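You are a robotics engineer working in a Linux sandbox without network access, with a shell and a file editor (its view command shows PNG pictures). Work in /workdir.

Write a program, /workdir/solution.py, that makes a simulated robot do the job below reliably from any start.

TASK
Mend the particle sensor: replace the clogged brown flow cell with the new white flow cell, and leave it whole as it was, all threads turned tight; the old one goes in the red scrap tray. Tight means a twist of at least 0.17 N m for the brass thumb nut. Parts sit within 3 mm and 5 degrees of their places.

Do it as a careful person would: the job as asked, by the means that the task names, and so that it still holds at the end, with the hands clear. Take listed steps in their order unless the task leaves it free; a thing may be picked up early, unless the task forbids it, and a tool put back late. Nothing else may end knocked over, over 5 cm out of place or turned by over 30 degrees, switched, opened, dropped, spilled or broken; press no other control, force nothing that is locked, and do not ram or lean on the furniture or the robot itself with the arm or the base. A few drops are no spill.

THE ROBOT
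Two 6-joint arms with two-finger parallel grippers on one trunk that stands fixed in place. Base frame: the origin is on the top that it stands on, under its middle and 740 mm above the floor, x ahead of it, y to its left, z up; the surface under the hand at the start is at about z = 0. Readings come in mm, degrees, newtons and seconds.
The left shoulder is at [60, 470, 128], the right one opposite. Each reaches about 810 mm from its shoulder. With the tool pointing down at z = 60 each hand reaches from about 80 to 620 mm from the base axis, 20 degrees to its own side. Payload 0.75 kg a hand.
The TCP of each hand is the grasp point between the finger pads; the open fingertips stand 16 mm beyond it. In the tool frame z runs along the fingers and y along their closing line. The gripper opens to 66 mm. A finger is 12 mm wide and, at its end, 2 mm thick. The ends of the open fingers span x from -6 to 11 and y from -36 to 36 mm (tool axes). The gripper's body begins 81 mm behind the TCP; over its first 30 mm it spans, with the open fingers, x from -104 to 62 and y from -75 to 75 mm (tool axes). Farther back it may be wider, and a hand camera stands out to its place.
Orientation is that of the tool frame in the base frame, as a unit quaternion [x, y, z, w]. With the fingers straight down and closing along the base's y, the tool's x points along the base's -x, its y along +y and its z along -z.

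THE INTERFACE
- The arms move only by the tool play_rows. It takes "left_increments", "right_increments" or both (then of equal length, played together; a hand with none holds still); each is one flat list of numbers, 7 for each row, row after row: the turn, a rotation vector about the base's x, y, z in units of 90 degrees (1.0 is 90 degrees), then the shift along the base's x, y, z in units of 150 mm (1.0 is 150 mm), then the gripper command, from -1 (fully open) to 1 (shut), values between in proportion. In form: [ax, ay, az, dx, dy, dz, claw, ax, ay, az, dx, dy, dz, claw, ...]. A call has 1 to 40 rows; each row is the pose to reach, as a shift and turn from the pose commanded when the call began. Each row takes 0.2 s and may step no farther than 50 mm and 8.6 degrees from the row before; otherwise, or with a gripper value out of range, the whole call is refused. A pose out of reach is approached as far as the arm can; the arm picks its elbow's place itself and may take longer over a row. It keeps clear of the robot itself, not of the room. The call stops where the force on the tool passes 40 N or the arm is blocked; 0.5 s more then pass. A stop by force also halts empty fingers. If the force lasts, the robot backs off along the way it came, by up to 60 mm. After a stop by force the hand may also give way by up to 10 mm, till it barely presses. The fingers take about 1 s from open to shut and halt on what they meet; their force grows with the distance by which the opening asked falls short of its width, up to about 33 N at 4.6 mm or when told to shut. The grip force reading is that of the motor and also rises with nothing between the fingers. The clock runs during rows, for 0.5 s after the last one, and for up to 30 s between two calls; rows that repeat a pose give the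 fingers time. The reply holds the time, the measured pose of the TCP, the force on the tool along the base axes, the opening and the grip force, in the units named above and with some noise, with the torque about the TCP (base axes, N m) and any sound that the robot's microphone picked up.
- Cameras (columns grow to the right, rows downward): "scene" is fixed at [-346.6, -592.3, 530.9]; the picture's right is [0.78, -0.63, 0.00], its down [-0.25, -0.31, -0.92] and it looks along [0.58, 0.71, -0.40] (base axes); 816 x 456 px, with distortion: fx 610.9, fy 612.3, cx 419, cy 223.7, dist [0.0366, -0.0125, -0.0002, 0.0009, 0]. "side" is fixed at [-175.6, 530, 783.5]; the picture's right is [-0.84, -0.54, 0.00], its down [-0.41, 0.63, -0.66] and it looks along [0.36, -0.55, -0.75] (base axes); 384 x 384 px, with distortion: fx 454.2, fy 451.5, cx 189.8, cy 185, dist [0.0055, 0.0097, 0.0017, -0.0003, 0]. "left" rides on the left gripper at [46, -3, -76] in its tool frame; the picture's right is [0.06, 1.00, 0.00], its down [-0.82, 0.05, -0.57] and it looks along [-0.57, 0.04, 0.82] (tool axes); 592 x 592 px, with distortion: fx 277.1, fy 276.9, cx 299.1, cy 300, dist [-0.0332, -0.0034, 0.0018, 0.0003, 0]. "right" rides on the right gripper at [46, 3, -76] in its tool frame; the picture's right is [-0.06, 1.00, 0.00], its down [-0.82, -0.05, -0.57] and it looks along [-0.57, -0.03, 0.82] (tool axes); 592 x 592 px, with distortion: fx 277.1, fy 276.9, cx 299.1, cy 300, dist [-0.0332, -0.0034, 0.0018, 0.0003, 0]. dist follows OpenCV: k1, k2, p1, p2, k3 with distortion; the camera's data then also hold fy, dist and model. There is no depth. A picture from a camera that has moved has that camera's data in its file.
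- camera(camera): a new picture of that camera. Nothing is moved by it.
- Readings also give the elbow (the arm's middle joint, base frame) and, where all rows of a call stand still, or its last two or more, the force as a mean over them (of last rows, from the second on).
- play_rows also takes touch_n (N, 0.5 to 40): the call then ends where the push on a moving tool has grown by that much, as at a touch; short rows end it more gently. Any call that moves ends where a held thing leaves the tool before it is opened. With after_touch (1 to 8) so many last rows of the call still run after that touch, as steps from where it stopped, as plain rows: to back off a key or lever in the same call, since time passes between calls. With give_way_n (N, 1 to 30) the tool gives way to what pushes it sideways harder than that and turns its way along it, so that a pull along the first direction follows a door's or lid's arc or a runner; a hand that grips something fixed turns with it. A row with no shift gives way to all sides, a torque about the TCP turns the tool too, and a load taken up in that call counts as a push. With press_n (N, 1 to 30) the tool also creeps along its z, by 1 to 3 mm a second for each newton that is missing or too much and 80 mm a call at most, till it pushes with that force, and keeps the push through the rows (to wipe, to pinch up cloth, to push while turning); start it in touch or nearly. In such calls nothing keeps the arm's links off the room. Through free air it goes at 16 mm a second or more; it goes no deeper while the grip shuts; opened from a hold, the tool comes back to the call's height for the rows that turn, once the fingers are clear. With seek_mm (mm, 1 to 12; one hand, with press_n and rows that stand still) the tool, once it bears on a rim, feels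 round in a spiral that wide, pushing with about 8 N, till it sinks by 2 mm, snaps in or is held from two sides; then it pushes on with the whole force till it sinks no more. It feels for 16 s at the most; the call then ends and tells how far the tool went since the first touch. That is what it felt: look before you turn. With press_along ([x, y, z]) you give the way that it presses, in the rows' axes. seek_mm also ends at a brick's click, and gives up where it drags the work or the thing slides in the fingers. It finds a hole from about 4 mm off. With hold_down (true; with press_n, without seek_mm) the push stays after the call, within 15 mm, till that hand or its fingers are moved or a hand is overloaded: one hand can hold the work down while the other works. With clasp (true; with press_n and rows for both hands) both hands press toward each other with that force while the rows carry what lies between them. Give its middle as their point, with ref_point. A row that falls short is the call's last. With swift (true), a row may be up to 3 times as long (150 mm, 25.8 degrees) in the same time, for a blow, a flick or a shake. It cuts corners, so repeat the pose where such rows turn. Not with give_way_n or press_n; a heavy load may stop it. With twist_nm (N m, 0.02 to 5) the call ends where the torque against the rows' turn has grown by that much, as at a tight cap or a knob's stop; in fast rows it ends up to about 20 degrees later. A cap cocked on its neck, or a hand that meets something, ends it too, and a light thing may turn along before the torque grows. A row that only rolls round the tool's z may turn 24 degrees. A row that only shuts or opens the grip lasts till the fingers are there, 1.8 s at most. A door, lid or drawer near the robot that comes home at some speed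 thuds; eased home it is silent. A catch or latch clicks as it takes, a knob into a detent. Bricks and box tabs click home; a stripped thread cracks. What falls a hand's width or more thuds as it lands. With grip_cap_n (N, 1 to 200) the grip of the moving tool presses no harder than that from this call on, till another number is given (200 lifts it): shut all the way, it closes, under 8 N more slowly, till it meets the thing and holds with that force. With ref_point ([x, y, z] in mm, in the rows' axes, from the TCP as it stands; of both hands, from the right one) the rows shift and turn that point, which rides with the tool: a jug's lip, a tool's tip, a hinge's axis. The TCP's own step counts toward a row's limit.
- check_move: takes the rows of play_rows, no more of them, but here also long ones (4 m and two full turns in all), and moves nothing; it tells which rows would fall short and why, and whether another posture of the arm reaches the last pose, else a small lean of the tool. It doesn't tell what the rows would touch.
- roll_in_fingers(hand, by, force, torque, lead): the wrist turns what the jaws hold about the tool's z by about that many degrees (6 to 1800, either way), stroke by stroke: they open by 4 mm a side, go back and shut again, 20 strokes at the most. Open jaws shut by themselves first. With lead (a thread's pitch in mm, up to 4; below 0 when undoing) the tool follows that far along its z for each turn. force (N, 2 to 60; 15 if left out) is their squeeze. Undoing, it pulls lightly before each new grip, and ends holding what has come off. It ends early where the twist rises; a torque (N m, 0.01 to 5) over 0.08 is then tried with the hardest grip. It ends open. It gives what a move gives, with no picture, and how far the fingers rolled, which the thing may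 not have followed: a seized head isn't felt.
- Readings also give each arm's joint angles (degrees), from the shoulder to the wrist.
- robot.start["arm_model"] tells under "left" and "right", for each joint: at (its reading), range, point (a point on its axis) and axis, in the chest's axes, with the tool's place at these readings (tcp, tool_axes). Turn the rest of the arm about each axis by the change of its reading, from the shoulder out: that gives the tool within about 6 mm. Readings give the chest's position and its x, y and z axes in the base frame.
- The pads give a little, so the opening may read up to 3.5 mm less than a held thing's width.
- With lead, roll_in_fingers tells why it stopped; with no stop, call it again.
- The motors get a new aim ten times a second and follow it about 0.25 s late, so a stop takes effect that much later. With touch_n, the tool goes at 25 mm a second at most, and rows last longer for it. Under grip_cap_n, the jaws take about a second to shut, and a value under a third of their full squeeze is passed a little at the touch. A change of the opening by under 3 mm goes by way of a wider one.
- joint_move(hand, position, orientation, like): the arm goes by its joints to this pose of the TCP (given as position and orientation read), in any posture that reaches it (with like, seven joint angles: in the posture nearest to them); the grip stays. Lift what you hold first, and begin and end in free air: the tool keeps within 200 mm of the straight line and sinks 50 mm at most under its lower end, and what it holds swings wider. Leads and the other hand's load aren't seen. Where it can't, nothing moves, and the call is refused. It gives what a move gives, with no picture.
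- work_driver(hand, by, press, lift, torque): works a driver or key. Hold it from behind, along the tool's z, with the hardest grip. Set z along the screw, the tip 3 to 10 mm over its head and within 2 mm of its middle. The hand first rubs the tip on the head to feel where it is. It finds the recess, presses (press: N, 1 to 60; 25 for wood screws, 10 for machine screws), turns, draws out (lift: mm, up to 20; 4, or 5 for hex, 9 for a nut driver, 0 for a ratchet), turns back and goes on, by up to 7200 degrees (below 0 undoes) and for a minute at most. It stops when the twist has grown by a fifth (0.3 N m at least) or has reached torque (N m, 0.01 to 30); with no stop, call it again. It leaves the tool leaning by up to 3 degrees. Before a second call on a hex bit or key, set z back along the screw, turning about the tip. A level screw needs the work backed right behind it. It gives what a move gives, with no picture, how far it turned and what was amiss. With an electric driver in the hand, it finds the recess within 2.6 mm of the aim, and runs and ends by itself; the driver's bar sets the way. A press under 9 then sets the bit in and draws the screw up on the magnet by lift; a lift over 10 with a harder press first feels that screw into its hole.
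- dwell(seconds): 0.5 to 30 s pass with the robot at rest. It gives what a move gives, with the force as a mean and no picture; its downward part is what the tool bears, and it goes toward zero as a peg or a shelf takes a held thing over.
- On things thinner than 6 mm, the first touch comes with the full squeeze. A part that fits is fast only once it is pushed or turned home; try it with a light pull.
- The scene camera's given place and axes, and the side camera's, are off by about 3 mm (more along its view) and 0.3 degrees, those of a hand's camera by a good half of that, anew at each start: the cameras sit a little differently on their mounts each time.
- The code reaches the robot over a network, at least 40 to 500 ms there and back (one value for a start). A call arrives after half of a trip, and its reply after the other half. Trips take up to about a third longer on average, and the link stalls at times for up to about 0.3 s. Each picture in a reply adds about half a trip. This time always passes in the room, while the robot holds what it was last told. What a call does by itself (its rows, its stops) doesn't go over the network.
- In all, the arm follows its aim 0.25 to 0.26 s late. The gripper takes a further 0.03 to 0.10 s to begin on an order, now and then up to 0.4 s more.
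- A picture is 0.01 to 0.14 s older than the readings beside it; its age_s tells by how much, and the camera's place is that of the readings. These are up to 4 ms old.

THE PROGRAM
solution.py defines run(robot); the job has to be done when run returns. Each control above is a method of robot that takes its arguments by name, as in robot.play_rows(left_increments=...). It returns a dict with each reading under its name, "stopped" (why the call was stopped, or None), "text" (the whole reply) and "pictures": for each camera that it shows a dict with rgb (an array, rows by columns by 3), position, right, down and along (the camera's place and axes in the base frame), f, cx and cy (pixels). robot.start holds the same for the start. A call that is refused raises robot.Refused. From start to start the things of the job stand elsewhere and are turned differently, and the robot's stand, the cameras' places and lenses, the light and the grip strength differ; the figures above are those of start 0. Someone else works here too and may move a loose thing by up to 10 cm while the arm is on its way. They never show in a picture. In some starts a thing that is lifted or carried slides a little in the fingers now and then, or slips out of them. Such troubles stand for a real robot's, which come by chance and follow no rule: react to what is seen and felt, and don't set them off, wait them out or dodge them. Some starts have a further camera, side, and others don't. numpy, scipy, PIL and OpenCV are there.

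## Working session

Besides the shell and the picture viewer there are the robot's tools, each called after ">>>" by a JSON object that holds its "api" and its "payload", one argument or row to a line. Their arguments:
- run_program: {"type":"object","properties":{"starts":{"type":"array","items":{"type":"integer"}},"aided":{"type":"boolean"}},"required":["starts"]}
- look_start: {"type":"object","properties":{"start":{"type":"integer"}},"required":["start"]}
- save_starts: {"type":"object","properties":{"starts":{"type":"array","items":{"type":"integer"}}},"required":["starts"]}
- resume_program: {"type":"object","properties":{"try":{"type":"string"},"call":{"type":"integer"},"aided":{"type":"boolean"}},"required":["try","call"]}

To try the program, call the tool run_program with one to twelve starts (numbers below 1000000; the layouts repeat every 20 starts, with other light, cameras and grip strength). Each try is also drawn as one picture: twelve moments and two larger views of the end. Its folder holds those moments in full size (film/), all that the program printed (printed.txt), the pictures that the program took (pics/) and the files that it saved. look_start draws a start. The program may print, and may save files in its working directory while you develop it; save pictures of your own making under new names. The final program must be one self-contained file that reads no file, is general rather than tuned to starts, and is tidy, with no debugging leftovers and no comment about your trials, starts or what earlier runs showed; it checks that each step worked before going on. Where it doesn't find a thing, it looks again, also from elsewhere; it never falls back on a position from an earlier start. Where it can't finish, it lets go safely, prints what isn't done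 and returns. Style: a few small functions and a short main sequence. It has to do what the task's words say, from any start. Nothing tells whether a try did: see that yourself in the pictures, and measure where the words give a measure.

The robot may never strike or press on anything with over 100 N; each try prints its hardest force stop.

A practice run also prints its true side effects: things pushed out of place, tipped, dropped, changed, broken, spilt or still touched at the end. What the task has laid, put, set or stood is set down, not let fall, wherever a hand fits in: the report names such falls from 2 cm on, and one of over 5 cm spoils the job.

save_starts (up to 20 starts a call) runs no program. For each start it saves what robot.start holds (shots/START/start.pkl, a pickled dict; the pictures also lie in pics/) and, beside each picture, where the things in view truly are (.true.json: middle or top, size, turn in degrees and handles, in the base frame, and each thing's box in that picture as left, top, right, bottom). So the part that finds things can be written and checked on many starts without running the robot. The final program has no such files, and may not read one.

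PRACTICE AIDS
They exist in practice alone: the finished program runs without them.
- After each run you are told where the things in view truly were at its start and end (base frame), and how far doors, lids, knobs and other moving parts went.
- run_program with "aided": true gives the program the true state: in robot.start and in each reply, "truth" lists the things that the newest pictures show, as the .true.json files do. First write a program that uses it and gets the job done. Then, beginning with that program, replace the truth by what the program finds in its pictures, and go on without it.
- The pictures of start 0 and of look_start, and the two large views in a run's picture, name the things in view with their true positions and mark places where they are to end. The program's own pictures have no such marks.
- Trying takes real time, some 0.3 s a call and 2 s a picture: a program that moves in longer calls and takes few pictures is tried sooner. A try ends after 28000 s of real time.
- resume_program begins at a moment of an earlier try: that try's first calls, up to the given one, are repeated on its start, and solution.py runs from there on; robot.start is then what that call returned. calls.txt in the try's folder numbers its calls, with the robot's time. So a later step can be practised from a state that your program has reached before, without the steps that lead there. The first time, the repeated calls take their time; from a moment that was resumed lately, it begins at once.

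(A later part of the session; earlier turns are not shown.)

```bash
cd /workdir; ls -la runs/002_start0 runs/002_start0/*/; cat runs/002_start0/printed.txt | cut -c1-1500; cat runs/002_start0/calls.txt | cut -c1-200
```

```text
runs/002_start0:
total 8416
drwxr-xr-x 4 agent agent    4096 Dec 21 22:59 .
drwxr-xr-x 3 agent agent    4096 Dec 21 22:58 ..
-rw-r--r-- 1 agent agent     483 Jan  1  1970 calls.txt
drwxr-xr-x 2 agent agent    4096 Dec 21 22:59 film
-rw-r--r-- 1 agent agent 1145311 Jan  1  1970 film.png
-rw-r--r-- 1 agent agent 7436263 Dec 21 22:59 log.pkl
drwxr-xr-x 2 agent agent    4096 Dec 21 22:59 pics
-rw-r--r-- 1 agent agent    6754 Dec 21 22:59 printed.txt
-rw-r--r-- 1 agent agent    1460 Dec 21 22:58 solution.py

runs/002_start0/film/:
total 3132
drwxr-xr-x 2 agent agent   4096 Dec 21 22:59 .
drwxr-xr-x 4 agent agent   4096 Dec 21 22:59 ..
-rw-r--r-- 1 agent agent 272923 Jan  1  1970 00_0s.png
-rw-r--r-- 1 agent agent 268417 Jan  1  1970 01_6s.png
-rw-r--r-- 1 agent agent 268417 Jan  1  1970 02_6s.png
-rw-r--r-- 1 agent agent 261188 Jan  1  1970 03_12s.png
-rw-r--r-- 1 agent agent 261188 Jan  1  1970 04_12s.png
-rw-r--r-- 1 agent agent 258377 Jan  1  1970 05_17s.png
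-rw-r--r-- 1 agent agent 258377 Jan  1  1970 06_17s.png
-rw-r--r-- 1 agent agent 261265 Jan  1  1970 07_22s.png
-rw-r--r-- 1 agent agent 261265 Jan  1  1970 08_22s.png
-rw-r--r-- 1 agent agent 269799 Jan  1  1970 09_26s.png
-rw-r--r-- 1 agent agent 269799 Jan  1  1970 10_26s.png
-rw-r--r-- 1 agent agent 269715 Jan  1  1970 11_27s.png

runs/002_start0/pics/:
total 4508
drwxr-xr-x 2 agent agent   4096 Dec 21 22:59 .
drwxr-xr-x 4 agent agent   4096 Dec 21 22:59 ..
-rw-r--r-- 1 agent agent    274 Jan  1  1970 000_left.json
-rw-r--r-- 1 agent agent 397723 Jan  1  1970 000_left.png
-rw-r--r-- 1 agent agent    277 Jan  1  1970 000_right.json
-rw-r--r-- 1 agent agent 416419 Jan  1  1970 000_right.png
-rw-r--r-- 1 agent agent    276 Jan  1  1970 000_scene.json
-rw-r--r-- 1 agent agent 496997 Jan  1  1970 000_scene.png
-rw-r--r-- 1 agent agent    274 Jan  1  1970 000_side.json
-rw-r--r-- 1 agent agent 208349 Jan  1  1970 000_side.png
-rw-r--r-- 1 agent agent    274 Jan  1  1970 006_right.json
-rw-r--r-- 1 agent agent 420945 Jan  1  1970 006_right.png
-rw-r--r-- 1 agent agent    274 Jan  1  1970 010_right.json
-rw-r--r-- 1 agent agent 417136 Jan  1  1970 010_right.png
-rw-r--r-- 1 agent agent    274 Jan  1  1970 015_right.json
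-rw-r--r-- 1 agent agent 421957 Jan  1  1970 015_right.png
-rw-r--r-- 1 agent agent    273 Jan  1  1970 020_right.json
-rw-r--r-- 1 agent agent 418064 Jan  1  1970 020_right.png
-rw-r--r-- 1 agent agent    271 Jan  1  1970 024_right.json
-rw-r--r-- 1 agent agent 424658 Jan  1  1970 024_right.png
-rw-r--r-- 1 agent agent    273 Jan  1  1970 029_right.json
-rw-r--r-- 1 agent agent 421621 Jan  1  1970 029_right.png
-rw-r--r-- 1 agent agent    276 Jan  1  1970 030_scene.json
-rw-r--r-- 1 agent agent 497054 Jan  1  1970 030_scene.png
/workdir/runs/002_start0 ['.link', 'solution.py', 'printed.txt', 'pics'] ['Refused', 'start']
[{'name': 'white flow cell', 'centre': [189.0, -207.0, 31.0], 'size': [24.0, 20.0, 62.0], 'yaw': 20.0, 'tilt': 0, 'foot_top_z': [0.0, 62.0]}, {'name': 'blue sensor hood', 'centre': [195.0, 0.0, 59.0], 'size': [180.0, 56.0, 58.0], 'yaw': -90.0, 'tilt': 0, 'foot_top_z': [30.0, 88.0]}, {'name': 'brass thumb nut', 'centre': [195.0, 74.0, 95.0], 'size': [25.0, 25.0, 15.0], 'yaw': -90.0, 'tilt': 0, 'foot_top_z': [88.0, 103.0]}, {'name': 'brass thumb nut', 'centre': [195.0, -74.0, 95.0], 'size': [25.0, 25.0, 15.0], 'yaw': -90.0, 'tilt': 0, 'foot_top_z': [88.0, 103.0]}, {'name': 'scrap', 'top': [139.0, 231.0, 4.0], 'size': [124.0, 94.0], 'yaw': -64.0}, {'name': 'sensor leaflet', 'centre': [392.0, -135.0, 133.0], 'size': [420.0, 193.0, 265.0], 'yaw': -92.0, 'tilt': 0, 'foot_top_z': [0.0, 265.0]}, {'name': 'red scrap tray', 'centre': [139.0, 231.0, 14.0], 'size': [130.0, 100.0, 28.0], 'yaw': -64.0, 'tilt': 0, 'foot_top_z': [0.0, 28.0]}, {'name': 'sealed swab carton', 'centre': [555.0, 450.0, 28.0], 'size': [170.0, 80.0, 55.0], 'yaw': -85.0, 'tilt': 0, 'foot_top_z': [0.0, 55.0]}]
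left aim [280, 300, 280] err [ 1.7 -1.8  1.2] [-0.2  0.   0.1] [3.5, -2.7, 3.5] 1.9 []
{'stopped': None, 'text': "clock: 1.9\nleft_position: [281.7, 298.2, 281.2]\nleft_orientation: [-0.001, 1.0, -0.002, 0.0]\nleft_ft_force: [3.5, -2.7, 3.5]\nleft_wrist_torque: [-0.03, -0.08, 0.05]\nleft_finger_gap: 66.0\nleft_gripper_force: 0.0\nleft_joint angles: [37.7, -14.2, 0.0, 95.1, 0.2, 99.0, 37.8]\nleft_elbow: [47.8, 480.2, 434.7]\nright_position: [329.8, -124.0, 251.6]\nright_orientation: [-0.003, 1.0, -0.007, -0.005]\nright_ft_force: [-2.5, -2.7, -1.9]\nright_wrist_torque: [0.07, -0.05, 0.01]\nright_finger_gap: 66.0\nright_gripper_force: 0.1\nright_joint angles: [52.1, 17.6, 0.0, 61.7, 0.0, 101.7, 51.7]\nright_elbow: [154.0, -358.0, 393.9]\nleft joints allow a turn about the tool's z of: [210.0, -130.0]\nchest position: [-0.1, 0.0, 127.9]\nchest axes: [[1.0, 0.0, 0.0], [0.0, 1.0, 0.0], [0.0, 0.0, 1.0]]", 'clock': 1.9, 'left_position': [281.7, 298.2, 281.2], 'left_orientation': [-0.001, 1.0, -0.002, 0.0], 'left_ft_force': [3.5, -2.7, 3.5], 'left_wrist_torque': [-0.03, -0.08, 0.05], 'left_finger_gap': 66.0, 'left_gripper_force': 0.0, 'left_joint angles': [37.7, -14.2, 0.0, 95.1, 0.2, 99.0, 37.8], 'left_elbow': [47.8, 480.2, 434.7], 'right_position': [329.8, -124.0, 251.6], 'right_orientation': [-0.003, 1.0, -0.007, -0.005], 'right_ft_force': [-2.5, -2.7, -1.9], 'right_wrist_torque': [0.07, -0.05, 0.01], 'right_finger_gap': 66.0, 'right_gripper_force': 0.1, 'right_joint angles': [52.1, 17.6, 0.0, 61.7, 0.0, 101.7, 51.7], 'right_elbow': [154.0, -358.0, 393.9], "left join
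right aim [195, -74, 250] err [ 2.1  1.9 -4.7] [-0.8  0.2  0.1] [2.3, 5.3, 1.4] 3.8 []
right aim [195, -74, 250] err [1.2 0.2 1. ] [-0.1 -0.3  0. ] [3.3, 6.3, 2.9] 5.0 []
right aim [195, -74, 250] err [-0.4 -0.4  0.3] [ 0.  -0.2  0. ] [2.5, 6.1, 1.8] 6.1 []
right aim [195, -74, 190] err [-1.2 -2.1  0.8] [ 0.  -0.1 -0.1] [2.9, 6.3, 1.5] 7.7 []
right aim [195, -74, 190] err [-2.  -1.7  0.9] [ 0.1  0.  -0.1] [0.8, 1.8, 0.1] 8.8 []
right aim [195, -74, 190] err [-1.7 -1.2  1.7] [0.3 0.  0. ] [-1.1, -3.4, -1.5] 10.0 []
right aim [195, -74, 140] err [0.4 2.2 5.7] [ 1.3 -0.3  0. ] [0.0, 0.8, 2.4] 11.6 []
right aim [195, -74, 140] err [-0.1  0.5 -1.1] [-0.2  0.2  0. ] [0.1, 1.2, 2.1] 12.7 []
right aim [195, -74, 140] err [-0.2 -0.1 -1.3] [-0.3  0.2  0. ] [-1.2, -2.0, -0.1] 13.8 []
right aim [195, 0, 140] err [-0.3 -3.9 -3.3] [-0.5  0.   0. ] [-2.4, -5.4, -0.7] 15.7 []
right aim [195, 0, 140] err [1.  1.1 0.6] [ 0.1 -0.2  0. ] [-2.4, -6.5, -1.5] 16.8 []
right aim [195, 0, 140] err [1.  1.2 0.5] [ 0.1 -0.2  0. ] [1.6, 0.6, 1.1] 17.9 []
right aim [195, 0, 200] err [-1.2 -0.4 -2.9] [-0.3  0.3  0.1] [-1.3, -3.9, -2.3] 19.6 []
right aim [195, 0, 200] err [-0.7  0.6  3.1] [0.1 0.1 0.1] [-1.2, -6.2, -3.3] 20.7 []
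right aim [195, 0, 200] err [-0.2  1.8  1.5] [0.3 0.  0.1] [-0.4, 3.0, 2.7] 21.8 []
right aim [195, 74, 140] err [ 3.3 -0.7 -4.1] [-0.3 -0.1 -0.1] [-2.2, -10.5, -2.9] 23.7 []
right aim [195, 74, 140] err [ 0.4  0.2 -5.2] [-0.3 -0.1 -0.1] [1.8, 7.1, 3.0] 24.8 []
right aim [195, 74, 140] err [ 0.  -0.9 -2.4] [-0.5  0.   0. ] [-1.4, -4.6, -1.2] 25.9 []
{'stopped': None, 'text': 'taken', 'taken': '', 'truth': [{'name': 'white flow cell', 'centre': [189.0, -207.0, 31.0], 'size': [24.0, 20.0, 62.0], 'yaw': 20.0, 'tilt': 0, 'foot_top_z': [0.0, 62.0]}, {'name': 'blue sensor hood', 'centre': [195.0, 0.0, 59.0], 'size': [180.0, 56.0, 58.0], 'yaw': -90.0, 'tilt': 0, 'foot_top_z': [30.0, 88.0]}, {'name': 'brass thumb nut', 'centre': [195.0, 74.0, 95.0], 'size': [25.0, 25.0, 15.0], 'yaw': -90.0, 'tilt': 0, 'foot_top_z': [88.0, 103.0]}, {'name': 'brass thumb nut', 'centre': [195.0, -74.0, 95.0], 'size': [25.0, 25.0, 15.0], 'yaw': -90.0, 'tilt': 0, 'foot_top_z': [88.0, 103.0]}, {'name': 'scrap', 'top': [139.0, 231.0, 4.0], 'size': [124.0, 94.0], 'yaw': -64.0}, {'name': 'red scrap tray', 'centre': [139.0, 231.0, 14.0], 'size': [130.0, 100.0, 28.0], 'yaw': -64.0, 'tilt': 0, 'foot_top_z': [0.0, 28.0]}, {'name': 'sensor leaflet', 'centre': [392.0, -135.0, 133.0], 'size': [420.0, 193.0, 265.0], 'yaw': -92.0, 'tilt': 0, 'foot_top_z': [0.0, 265.0]}, {'name': 'sealed swab carton', 'centre': [555.0, 450.0, 28.0], 'size': [170.0, 80.0, 55.0], 'yaw': -85.0, 'tilt': 0, 'foot_top_z': [0.0, 55.0]}]}
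1 1.9 s play_rows
2 3.8 s play_rows
3 5.0 s play_rows
4 6.1 s play_rows
5 6.3 s camera
6 7.7 s play_rows
7 8.8 s play_rows
8 10.0 s play_rows
9 10.2 s camera
10 11.6 s play_rows
11 12.7 s play_rows
12 13.8 s play_rows
13 14.1 s camera
14 15.7 s play_rows
15 16.8 s play_rows
16 17.9 s play_rows
17 18.1 s camera
18 19.6 s play_rows
19 20.7 s play_rows
20 21.8 s play_rows
21 22.1 s camera
22 23.7 s play_rows
23 24.8 s play_rows
24 25.9 s play_rows
25 26.1 s camera
26 26.5 s camera
```

View /workdir/runs/002_start0/film.png

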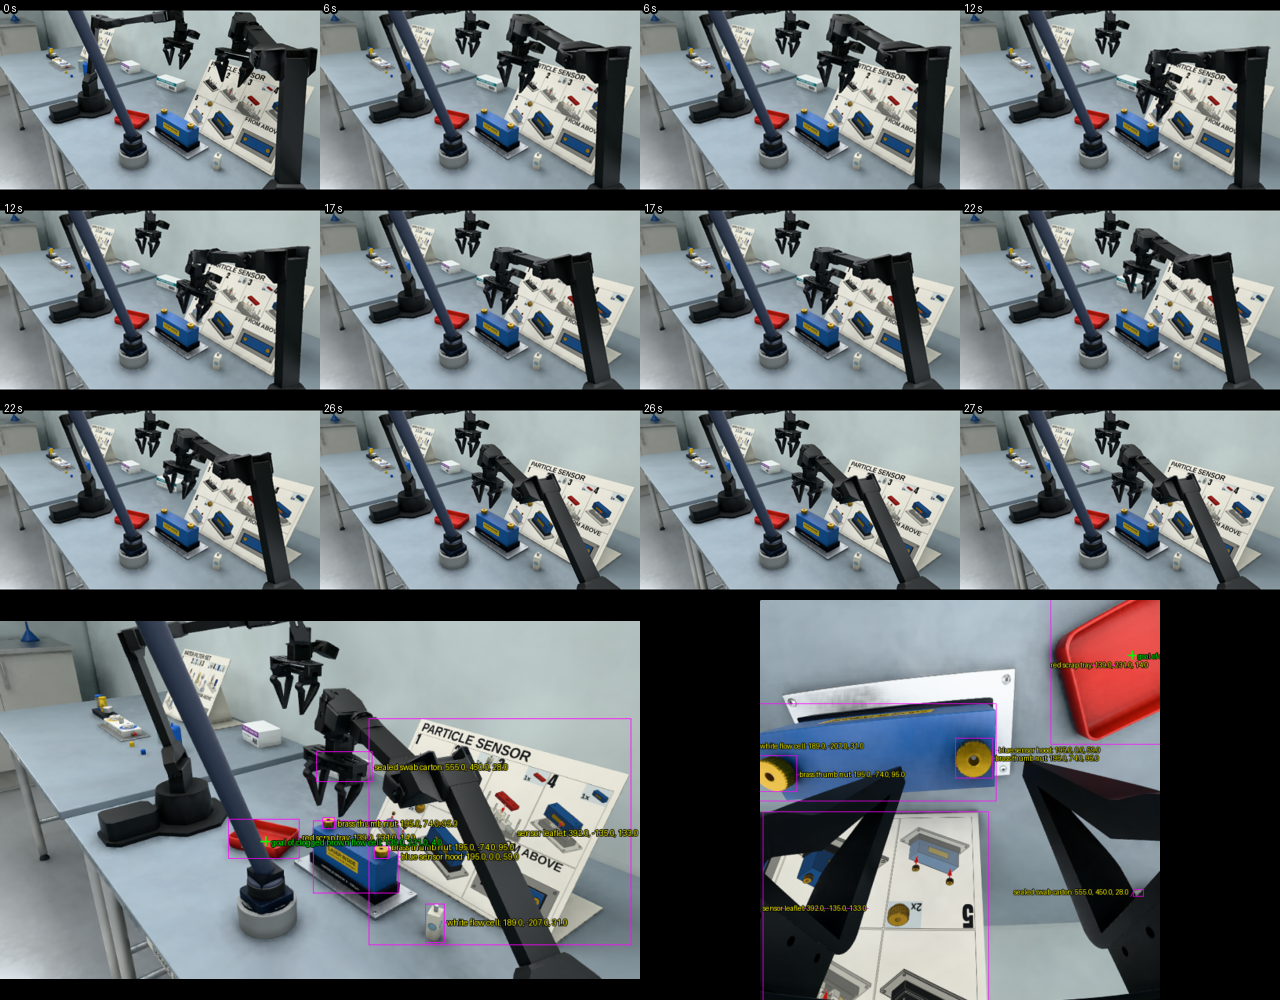

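```bash
cd /workdir; cat > mont.py <<'EOF'
import sys
from PIL import Image, ImageDraw
def mont(files,out,cols=3,scale=1.0,crop=None):
    ims=[Image.open(f).convert('RGB') for f in files]
    if crop: ims=[i.crop(crop) for i in ims]
    ims=[i.resize((int(i.width*scale),int(i.height*scale)),Image.LANCZOS) for i in ims]
    w=max(i.width for i in ims);h=max(i.height for i in ims)
    W=Image.new('RGB',(w*min(cols,len(ims)),h*((len(ims)+cols-1)//cols)))
    for k,i in enumerate(ims):
        ImageDraw.Draw(i).text((3,3),files[k].split('/')[-1],fill=(255,0,255))
        W.paste(i,((k%cols)*w,(k//cols)*h))
    W.save(out)
if __name__=='__main__':
    import argparse
    a=argparse.ArgumentParser();a.add_argument('f',nargs='+');a.add_argument('-o',default='/workdir/v/m.png');a.add_argument('-c',type=int,default=3);a.add_argument('-s',type=float,default=1);a.add_argument('-x',default=None)
    a=a.parse_args();mont(a.f,a.o,a.c,a.s,tuple(map(int,a.x.split(','))) if a.x else None)
EOF
python3 mont.py runs/002_start0/pics/0{06,10,15,20,24,29}_right.png
```

```text
(no output)
```

View /workdir/v/m.png

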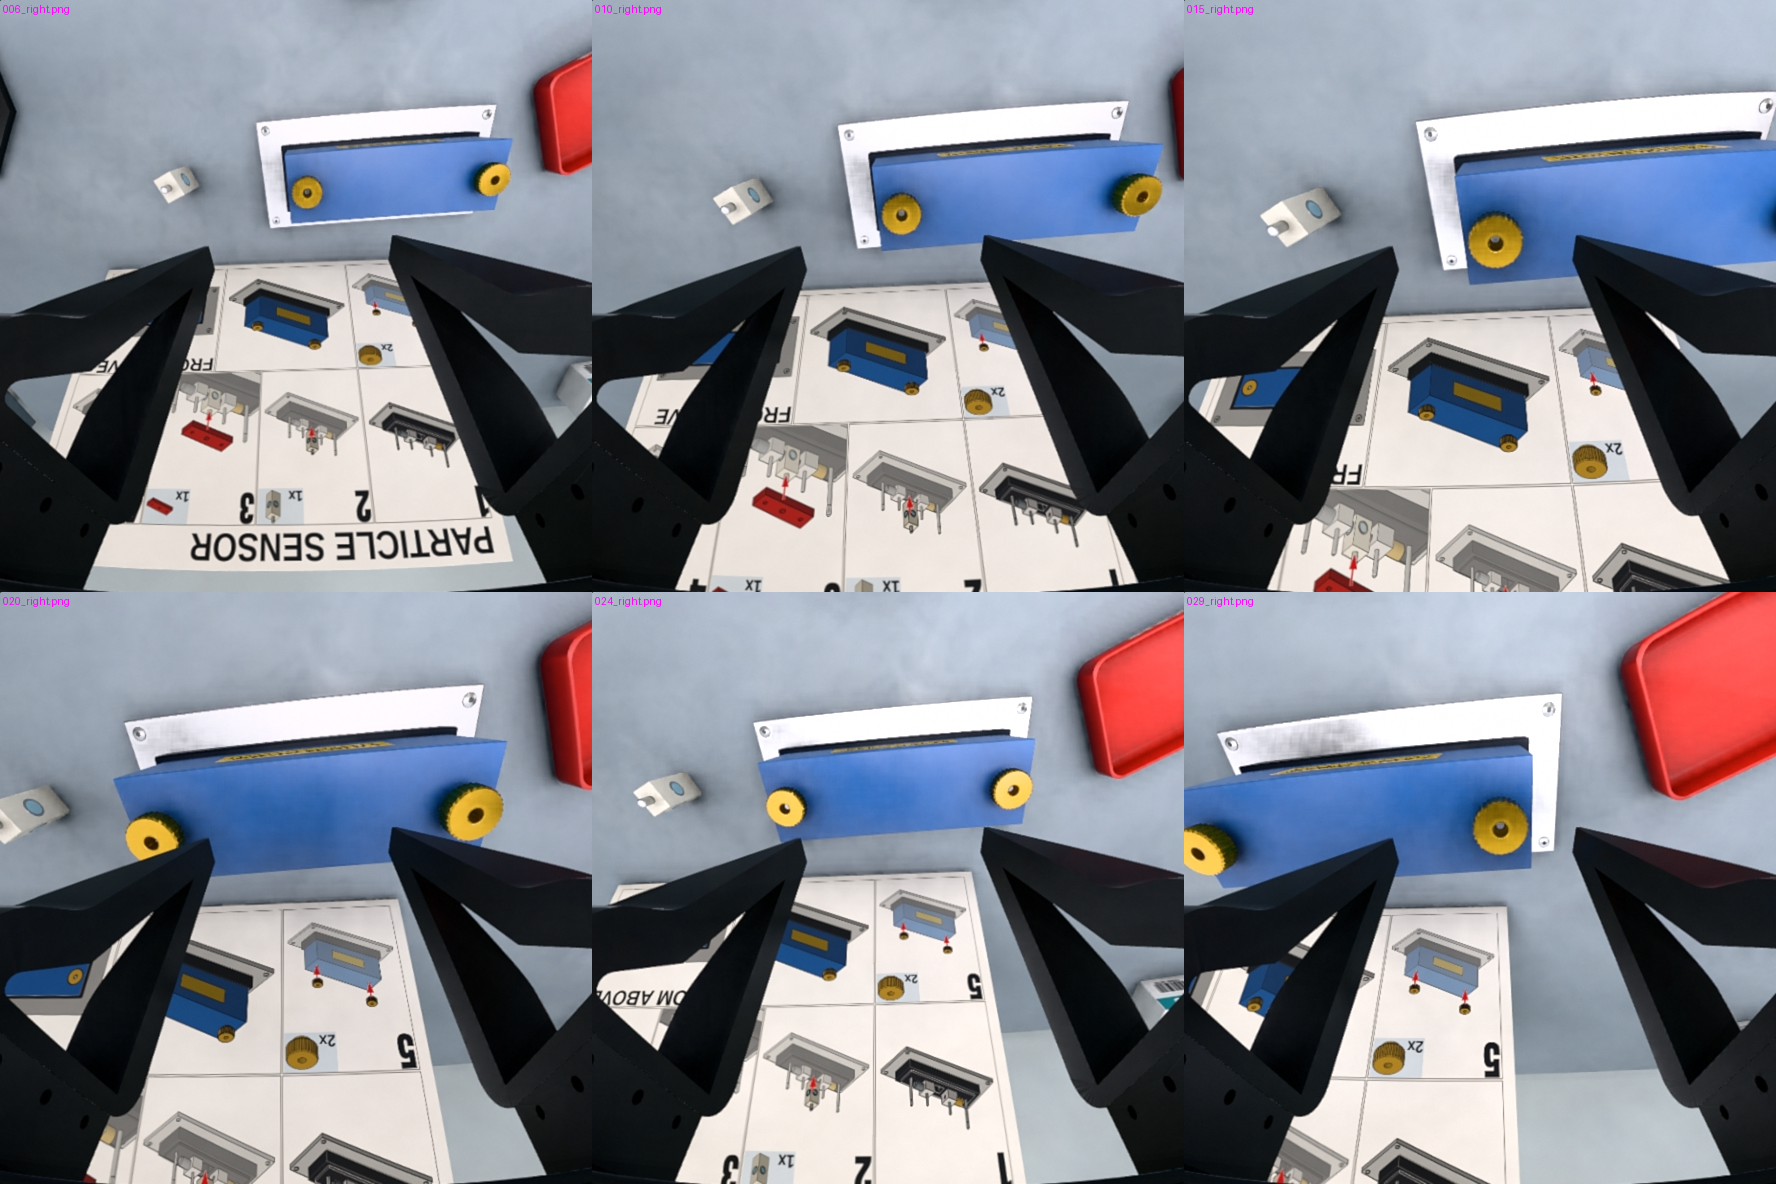

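```bash
cd /workdir; python3 mont.py runs/002_start0/pics/0{06,15}_right.png -x 200,70,592,310 -s 4 -c 1
```

```text
(no output)
```

View /workdir/v/m.png

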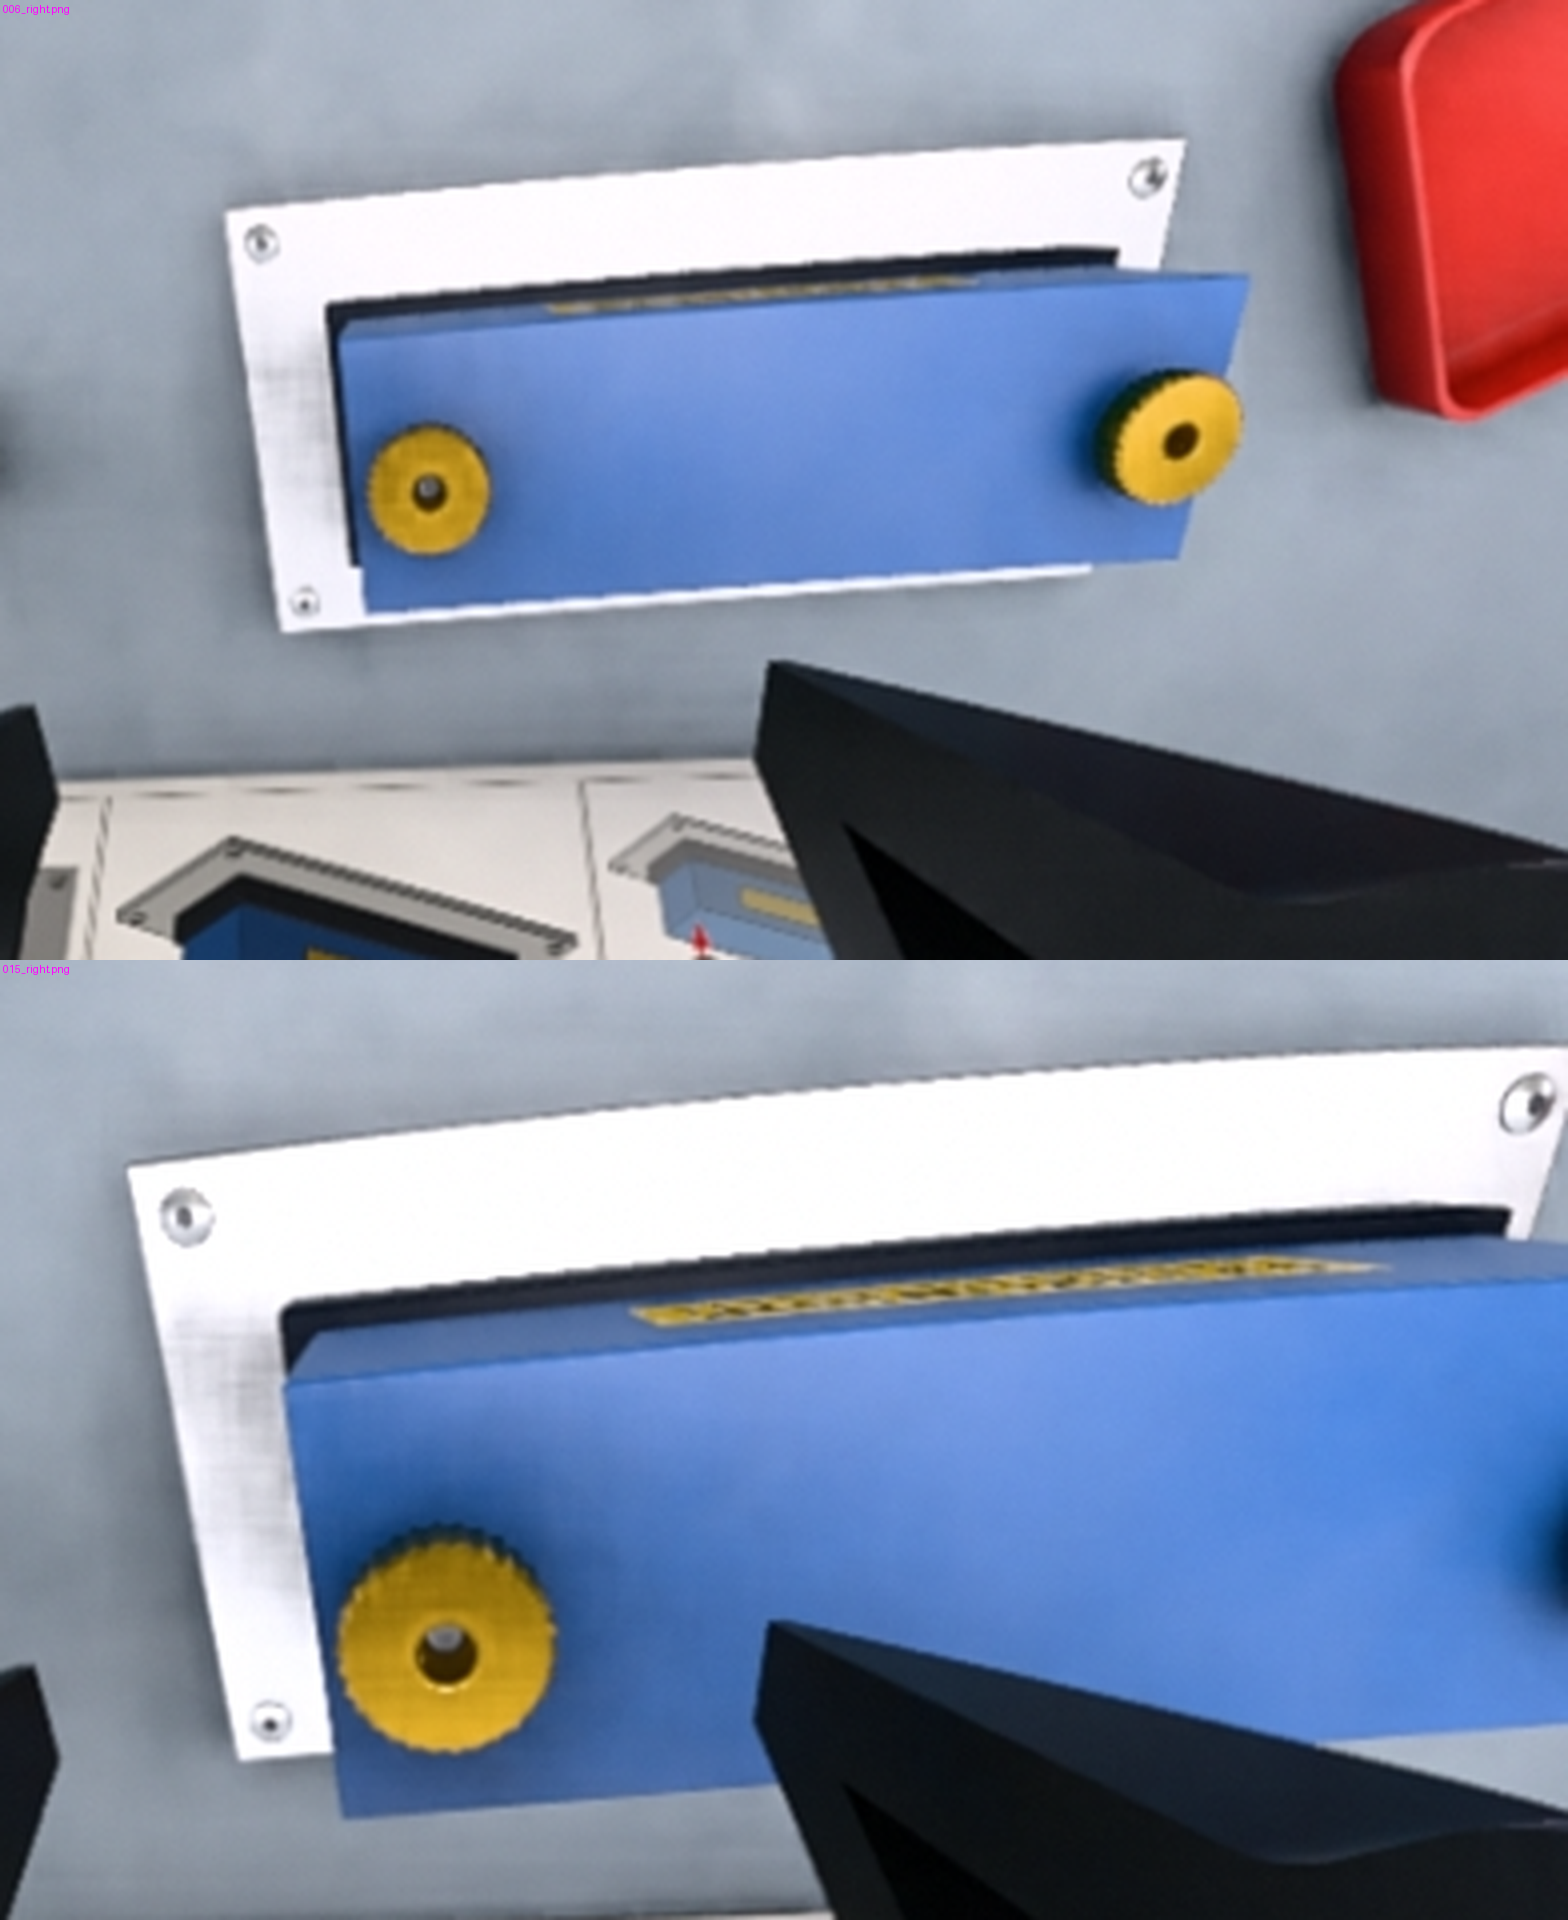

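```bash
cd /workdir; cat > dev.py <<'EOF'
import numpy as np, json, cv2, pickle
from PIL import Image
from scipy.spatial.transform import Rotation as Rot
from scipy.optimize import least_squares
np.set_printoptions(precision=2,suppress=True,linewidth=200)
def loadpic(f):
    d=json.load(open(f.replace('.png','.json')))
    d={k:(np.array(v) if isinstance(v,list) else v) for k,v in d.items()}
    d['rgb']=np.array(Image.open(f).convert('RGB'))
    return d
def campose(p):
    R=np.array([p['right'],p['down'],p['along']]).T
    u,s,v=np.linalg.svd(R); return u@v,np.array(p['position'],float)
def proj(p,R,t,X):
    Y=(np.atleast_2d(X)-t)@R
    x=Y[:,0]/Y[:,2];y=Y[:,1]/Y[:,2];r2=x*x+y*y
    k1,k2,p1,p2,k3=p['dist']
    g=1+k1*r2+k2*r2**2+k3*r2**3
    return np.c_[p['f']*(x*g+2*p1*x*y+p2*(r2+2*x*x))+p['cx'],p['fy']*(y*g+p1*(r2+2*y*y)+2*p2*x*y)+p['cy']]
def rays(p,R,uv):
    K=np.array([[p['f'],0,p['cx']],[0,p['fy'],p['cy']],[0,0,1]])
    n=cv2.undistortPointsIter(np.array(uv,float).reshape(-1,1,2),K,np.array(p['dist'],float),None,None,(3,50,1e-9)).reshape(-1,2)
    return np.c_[n,np.ones(len(n))]@R.T
def onz(p,R,t,uv,z):
    d=rays(p,R,uv); return t+d*((z-t[2])/d[:,2])[:,None]
def pnp(p,X,uv):
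    R,t=campose(p)
    f=lambda x:(proj(p,Rot.from_rotvec(x[:3],degrees=True).as_matrix()@R,t+x[3:],X)-uv).ravel()
    s=least_squares(f,np.zeros(6))
    return Rot.from_rotvec(s.x[:3],degrees=True).as_matrix()@R,t+s.x[3:],s.x,s.fun
EOF
python3 -c "
from dev import *
p=loadpic('runs/002_start0/pics/006_right.png')
z=lambda a:np.array(a)/4+[199.5,69.5]
X=np.array([[167,-90,88],[167,90,88],[223,90,88],[223,-90,88],[195,-74,103],[195,74,103]],float)
uv=z([(341,342), (1249,277), (1178,557), (367,612),(429,492), (1181,441)])
R,t,x,r=pnp(p,X,uv);print(x,r)
for h in [3,6]:
  print(onz(p,R,t,z([(225,212), (1186,140), (282,632),(261,243), (1148,177), (304,603),(326,303), (1119,250)]),h)-[195,0,0])
"
```

```text
[-0.84  3.39 -1.22  3.   -0.19 11.72] [ 0.   -0.37  0.34 -0.48  0.08  0.56  0.12  0.4   0.24  0.07 -0.75 -0.09]
[[ -55.18 -122.75    3.  ]
 [ -54.37  120.4     3.  ]
 [  56.12 -122.84    3.  ]
 [ -47.39 -114.46    3.  ]
 [ -46.59  112.51    3.  ]
 [  47.75 -114.98    3.  ]
 [ -32.    -99.14    3.  ]
 [ -30.22  108.66    3.  ]]
[[ -55.07 -122.3     6.  ]
 [ -54.28  118.67    6.  ]
 [  55.22 -122.39    6.  ]
 [ -47.35 -114.08    6.  ]
 [ -46.57  110.85    6.  ]
 [  46.93 -114.59    6.  ]
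 [ -32.11  -98.89    6.  ]
 [ -30.34  107.03    6.  ]]
```

```bash
cd /workdir; cat > exp0.py <<'EOF'
import numpy as np, pickle, os, time
from scipy.spatial.transform import Rotation as Rot
DOWN=Rot.from_quat([0,1,0,0])
def rows_to(dp,drot,grip,step=35.,astep=7.,hold=1):
    rv=drot.as_rotvec(degrees=True)
    n=max(1,int(np.ceil(max(np.linalg.norm(dp)/step,np.linalg.norm(rv)/astep))))
    out=[]
    for k in list(range(1,n+1))+[n]*hold:
        out+=list(rv*k/n/90)+list(np.array(dp)*k/n/150)+[grip]
    return out
class X:
    def __init__(s,robot):
        s.robot=robot; s.r=robot.start; s.log=[]; s.cmd={}; s.g={'left':-1,'right':-1}
    def jm(s,h,p,R):
        s.r=s.robot.joint_move(hand=h,position=list(map(float,p)),orientation=list(R.as_quat())); s.cmd[h]=(np.array(p,float),R)
        s.rec(h,'jm')
    def rec(s,h,tag):
        r=s.r;p,R=s.cmd[h]
        s.log.append(dict(tag=tag,h=h,cmd=(p.copy(),R.as_quat()),r={k:v for k,v in r.items() if k!='pictures'}))
        print(tag,h,np.round(p,1),'err',np.round(np.array(r[h+'_position'])-p,1),np.round((Rot.from_quat(r[h+'_orientation'])*R.inv()).as_rotvec(degrees=True),1),r[h+'_ft_force'],r[h+'_joint angles'],r[h+'_finger_gap'],r['clock'],r['stopped'])
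    def go(s,h,p,R,grip=None,tag='go',**k):
        if grip is not None: s.g[h]=grip
        p0,R0=s.cmd[h]
        s.r=s.robot.play_rows(**{h+'_increments':rows_to(np.array(p)-p0,R*R0.inv(),s.g[h],**k)})
        s.cmd[h]=(np.array(p,float),R); s.rec(h,tag)
    def pic(s,c):
        r=s.robot.camera(camera=c); s.log.append(dict(tag='pic',h=c,pic=r['pictures'][c],r={k:v for k,v in s.r.items() if k!='pictures'}))
    def save(s): pickle.dump(s.log,open('log.pkl','wb'))
def E(rx=0,ry=0,rz=0): return Rot.from_euler('zyx',[rz,ry,rx],degrees=True)*DOWN
EOF
cat > solution.py <<'EOF'
import sys; sys.path.insert(0,'/workdir')
from exp0 import *
def run(robot):
    x=X(robot)
    x.jm('left',[250,330,290],DOWN)
    x.jm('right',[200,-300,290],DOWN)
    x.jm('left',[250,330,290],DOWN)
    for h in ['right','left']:
        sg=-1 if h=='right' else 1
        p=x.cmd[h][0]
        for g in [-1,-.5,0,.3,.6,1,-1]:
            x.go(h,p,DOWN,grip=g,hold=5); x.pic(h)
        for p,R in [([195,0,180],E()),([195,0,180],E(rz=30)),([195,0,180],E(rz=60)),([195,0,180],E(rz=30)),([195,0,180],E()),([195,0,180],E(rz=-30)),([195,0,180],E(rz=-60)),([195,0,180],E(rz=-30)),([195,0,180],E()),
                    ([195,sg*74,130],E()),([195,sg*74,220],E()),([150,sg*150,150],E()),([230,sg*150,170],E()),([195,sg*74,170],E(ry=15)),([195,sg*74,170],E(ry=-10)),([195,sg*74,170],E(rx=15)),([195,sg*74,170],E(rx=-15)),([195,sg*74,170],E()),([120,sg*100,200],E(ry=10)),([195,-sg*30,150],E()),([195,0,150],E()),([195,sg*30,150],E()),([195,0,150],E())]:
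            x.go(h,p,R,hold=2); x.pic(h)
        x.go(h,[220,sg*330,290],DOWN)
    h='right'
    p=np.array([195.,-40,160]); x.go(h,p,DOWN)
    for ax in range(3):
        for d in [1]*10+[-1]*20+[1]*10:
            p[ax]+=d; x.go(h,p,DOWN,hold=0,tag='step%d'%ax)
    for k in range(3):
        x.r=robot.dwell(seconds=2); x.rec(h,'dwell')
    x.save()
EOF
```

```text
(no output)
```

>>> {"api": "run_program", "payload": {
  "starts": [0]
}}

```text
start 0: the program ran to its end; ended at 271 s after 249 calls; force stops 0; side effects: none; picture: runs/003_start0/film.png
truly, at the start (base frame, mm): white flow cell middle [189.0, -207.0, 31.0], turned 20.0 degrees; blue sensor hood middle [195.0, 0.0, 59.0], turned -90.0 degrees; brass thumb nut middle [195.0, 74.0, 95.0], turned -90.0 degrees; brass thumb nut middle [195.0, -74.0, 95.0], turned -90.0 degrees; scrap top [139.0, 231.0, 4.0], turned -64.0 degrees; sensor leaflet middle [392.0, -135.0, 133.0], turned -92.0 degrees; red scrap tray middle [139.0, 231.0, 14.0], turned -64.0 degrees; sealed swab carton middle [555.0, 450.0, 28.0], turned -85.0 degrees
truly, at the end (base frame, mm): white flow cell middle [189.0, -207.0, 31.0], turned 20.0 degrees; blue sensor hood middle [195.0, 0.0, 59.0], turned -90.0 degrees; brass thumb nut middle [195.0, 74.0, 95.0], turned -90.0 degrees; brass thumb nut middle [195.0, -74.0, 95.0], turned -90.0 degrees; scrap top [139.0, 231.0, 4.0], turned -64.0 degrees; sensor leaflet middle [392.0, -135.0, 133.0], turned -92.0 degrees; red scrap tray middle [139.0, 231.0, 14.0], turned -64.0 degrees; sealed swab carton middle [555.0, 450.0, 28.0], turned -85.0 degrees
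[0.9, 1.0, 2.2] [72.5, 19.2, 0.0, 78.6, 0.1, 82.8, 72.7] 65.8 250.3 None
step2 right [195. -40. 153.] err [ 0.5 -0.7 -1.9] [-0.5  0.2 -0.2] [0.2, 0.6, 1.6] [72.5, 19.2, 0.0, 78.7, 0.1, 82.6, 72.7] 65.8 251.2 None
step2 right [195. -40. 152.] err [ 0.5 -0.3 -2.3] [-0.5  0.2 -0.2] [-0.3, 0.0, 1.2] [72.5, 19.3, 0.0, 78.8, 0.1, 82.4, 72.7] 65.8 252.1 None
step2 right [195. -40. 151.] err [ 0.5 -0.9 -2.9] [-0.6  0.2 -0.2] [0.6, 0.9, 1.5] [72.5, 19.3, 0.0, 79.1, 0.1, 82.2, 72.7] 65.8 253.1 None
step2 right [195. -40. 150.] err [ 0.2 -1.2 -3.7] [-0.6  0.2 -0.2] [0.7, 1.0, 1.9] [72.5, 19.3, 0.0, 79.4, 0.1, 81.9, 72.7] 65.8 254.0 None
step2 right [195. -40. 151.] err [ 0.2 -1.3 -5.1] [-0.6  0.2 -0.2] [-0.1, 0.9, 2.4] [72.5, 19.3, 0.0, 79.5, 0.1, 81.9, 72.7] 65.8 254.9 None
step2 right [195. -40. 152.] err [ 0.2 -1.5 -6.3] [-0.7  0.2 -0.2] [-1.2, -2.4, -0.3] [72.5, 19.3, 0.0, 79.5, 0.1, 81.9, 72.7] 65.8 255.8 None
step2 right [195. -40. 153.] err [-0.2 -2.2 -7.6] [-0.9  0.3 -0.2] [-1.2, -4.5, -0.8] [72.5, 19.3, 0.0, 79.5, 0.1, 82.1, 72.7] 65.8 256.8 None
step2 right [195. -40. 154.] err [-0.3 -2.6 -8.5] [-1.   0.3 -0.2] [-0.6, -3.6, -1.5] [72.5, 19.3, 0.0, 79.5, 0.1, 82.3, 72.7] 65.8 257.7 None
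step2 right [195. -40. 155.] err [-0.6 -2.8 -8.7] [-1.1  0.3 -0.2] [-0.7, -2.4, -1.3] [72.5, 19.3, 0.0, 79.4, 0.1, 82.5, 72.7] 65.8 258.6 None
step2 right [195. -40. 156.] err [-0.2 -2.2 -7.9] [-1.1  0.3 -0.2] [-2.0, -5.4, -1.0] [72.5, 19.3, 0.0, 79.0, 0.1, 82.8, 72.7] 65.8 259.5 None
step2 right [195. -40. 157.] err [-0.2 -2.4 -8.7] [-1.1  0.3 -0.2] [-0.7, -3.9, -1.3] [72.5, 19.4, 0.0, 78.9, 0.1, 82.9, 72.7] 65.8 260.4 None
step2 right [195. -40. 158.] err [-0.2 -2.3 -9.6] [-1.1  0.3 -0.2] [-0.6, -3.9, -1.7] [72.5, 19.4, 0.0, 78.9, 0.1, 82.9, 72.7] 65.8 261.3 None
step2 right [195. -40. 159.] err [ -0.5  -2.5 -10.2] [-1.1  0.3 -0.2] [-1.4, -2.8, -1.7] [72.5, 19.4, 0.0, 78.9, 0.1, 83.1, 72.7] 65.8 262.2 None
step2 right [195. -40. 160.] err [ -0.5  -2.9 -10.6] [-1.3  0.3 -0.2] [-0.9, -3.9, -2.0] [72.5, 19.4, 0.0, 78.7, 0.1, 83.3, 72.7] 65.8 263.2 None
dwell right [195. -40. 160.] err [ -0.5  -2.6 -10.1] [-1.1  0.5 -0.2] [-1.2, -1.8, -1.8] [72.5, 19.4, 0.0, 78.6, 0.1, 83.3, 72.7] 65.8 265.9 None
dwell right [195. -40. 160.] err [-0.3 -2.1 -9.4] [-1.1  0.5 -0.2] [-1.0, -2.3, -1.4] [72.5, 19.4, 0.0, 78.5, 0.1, 83.4, 72.7] 65.8 268.6 None
dwell right [195. -40. 160.] err [-0.3 -1.9 -9.1] [-1.1  0.5 -0.2] [-0.3, -1.6, -0.6] [72.5, 19.4, 0.0, 78.5, 0.1, 83.4, 72.7] 65.8 271.3 None
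```

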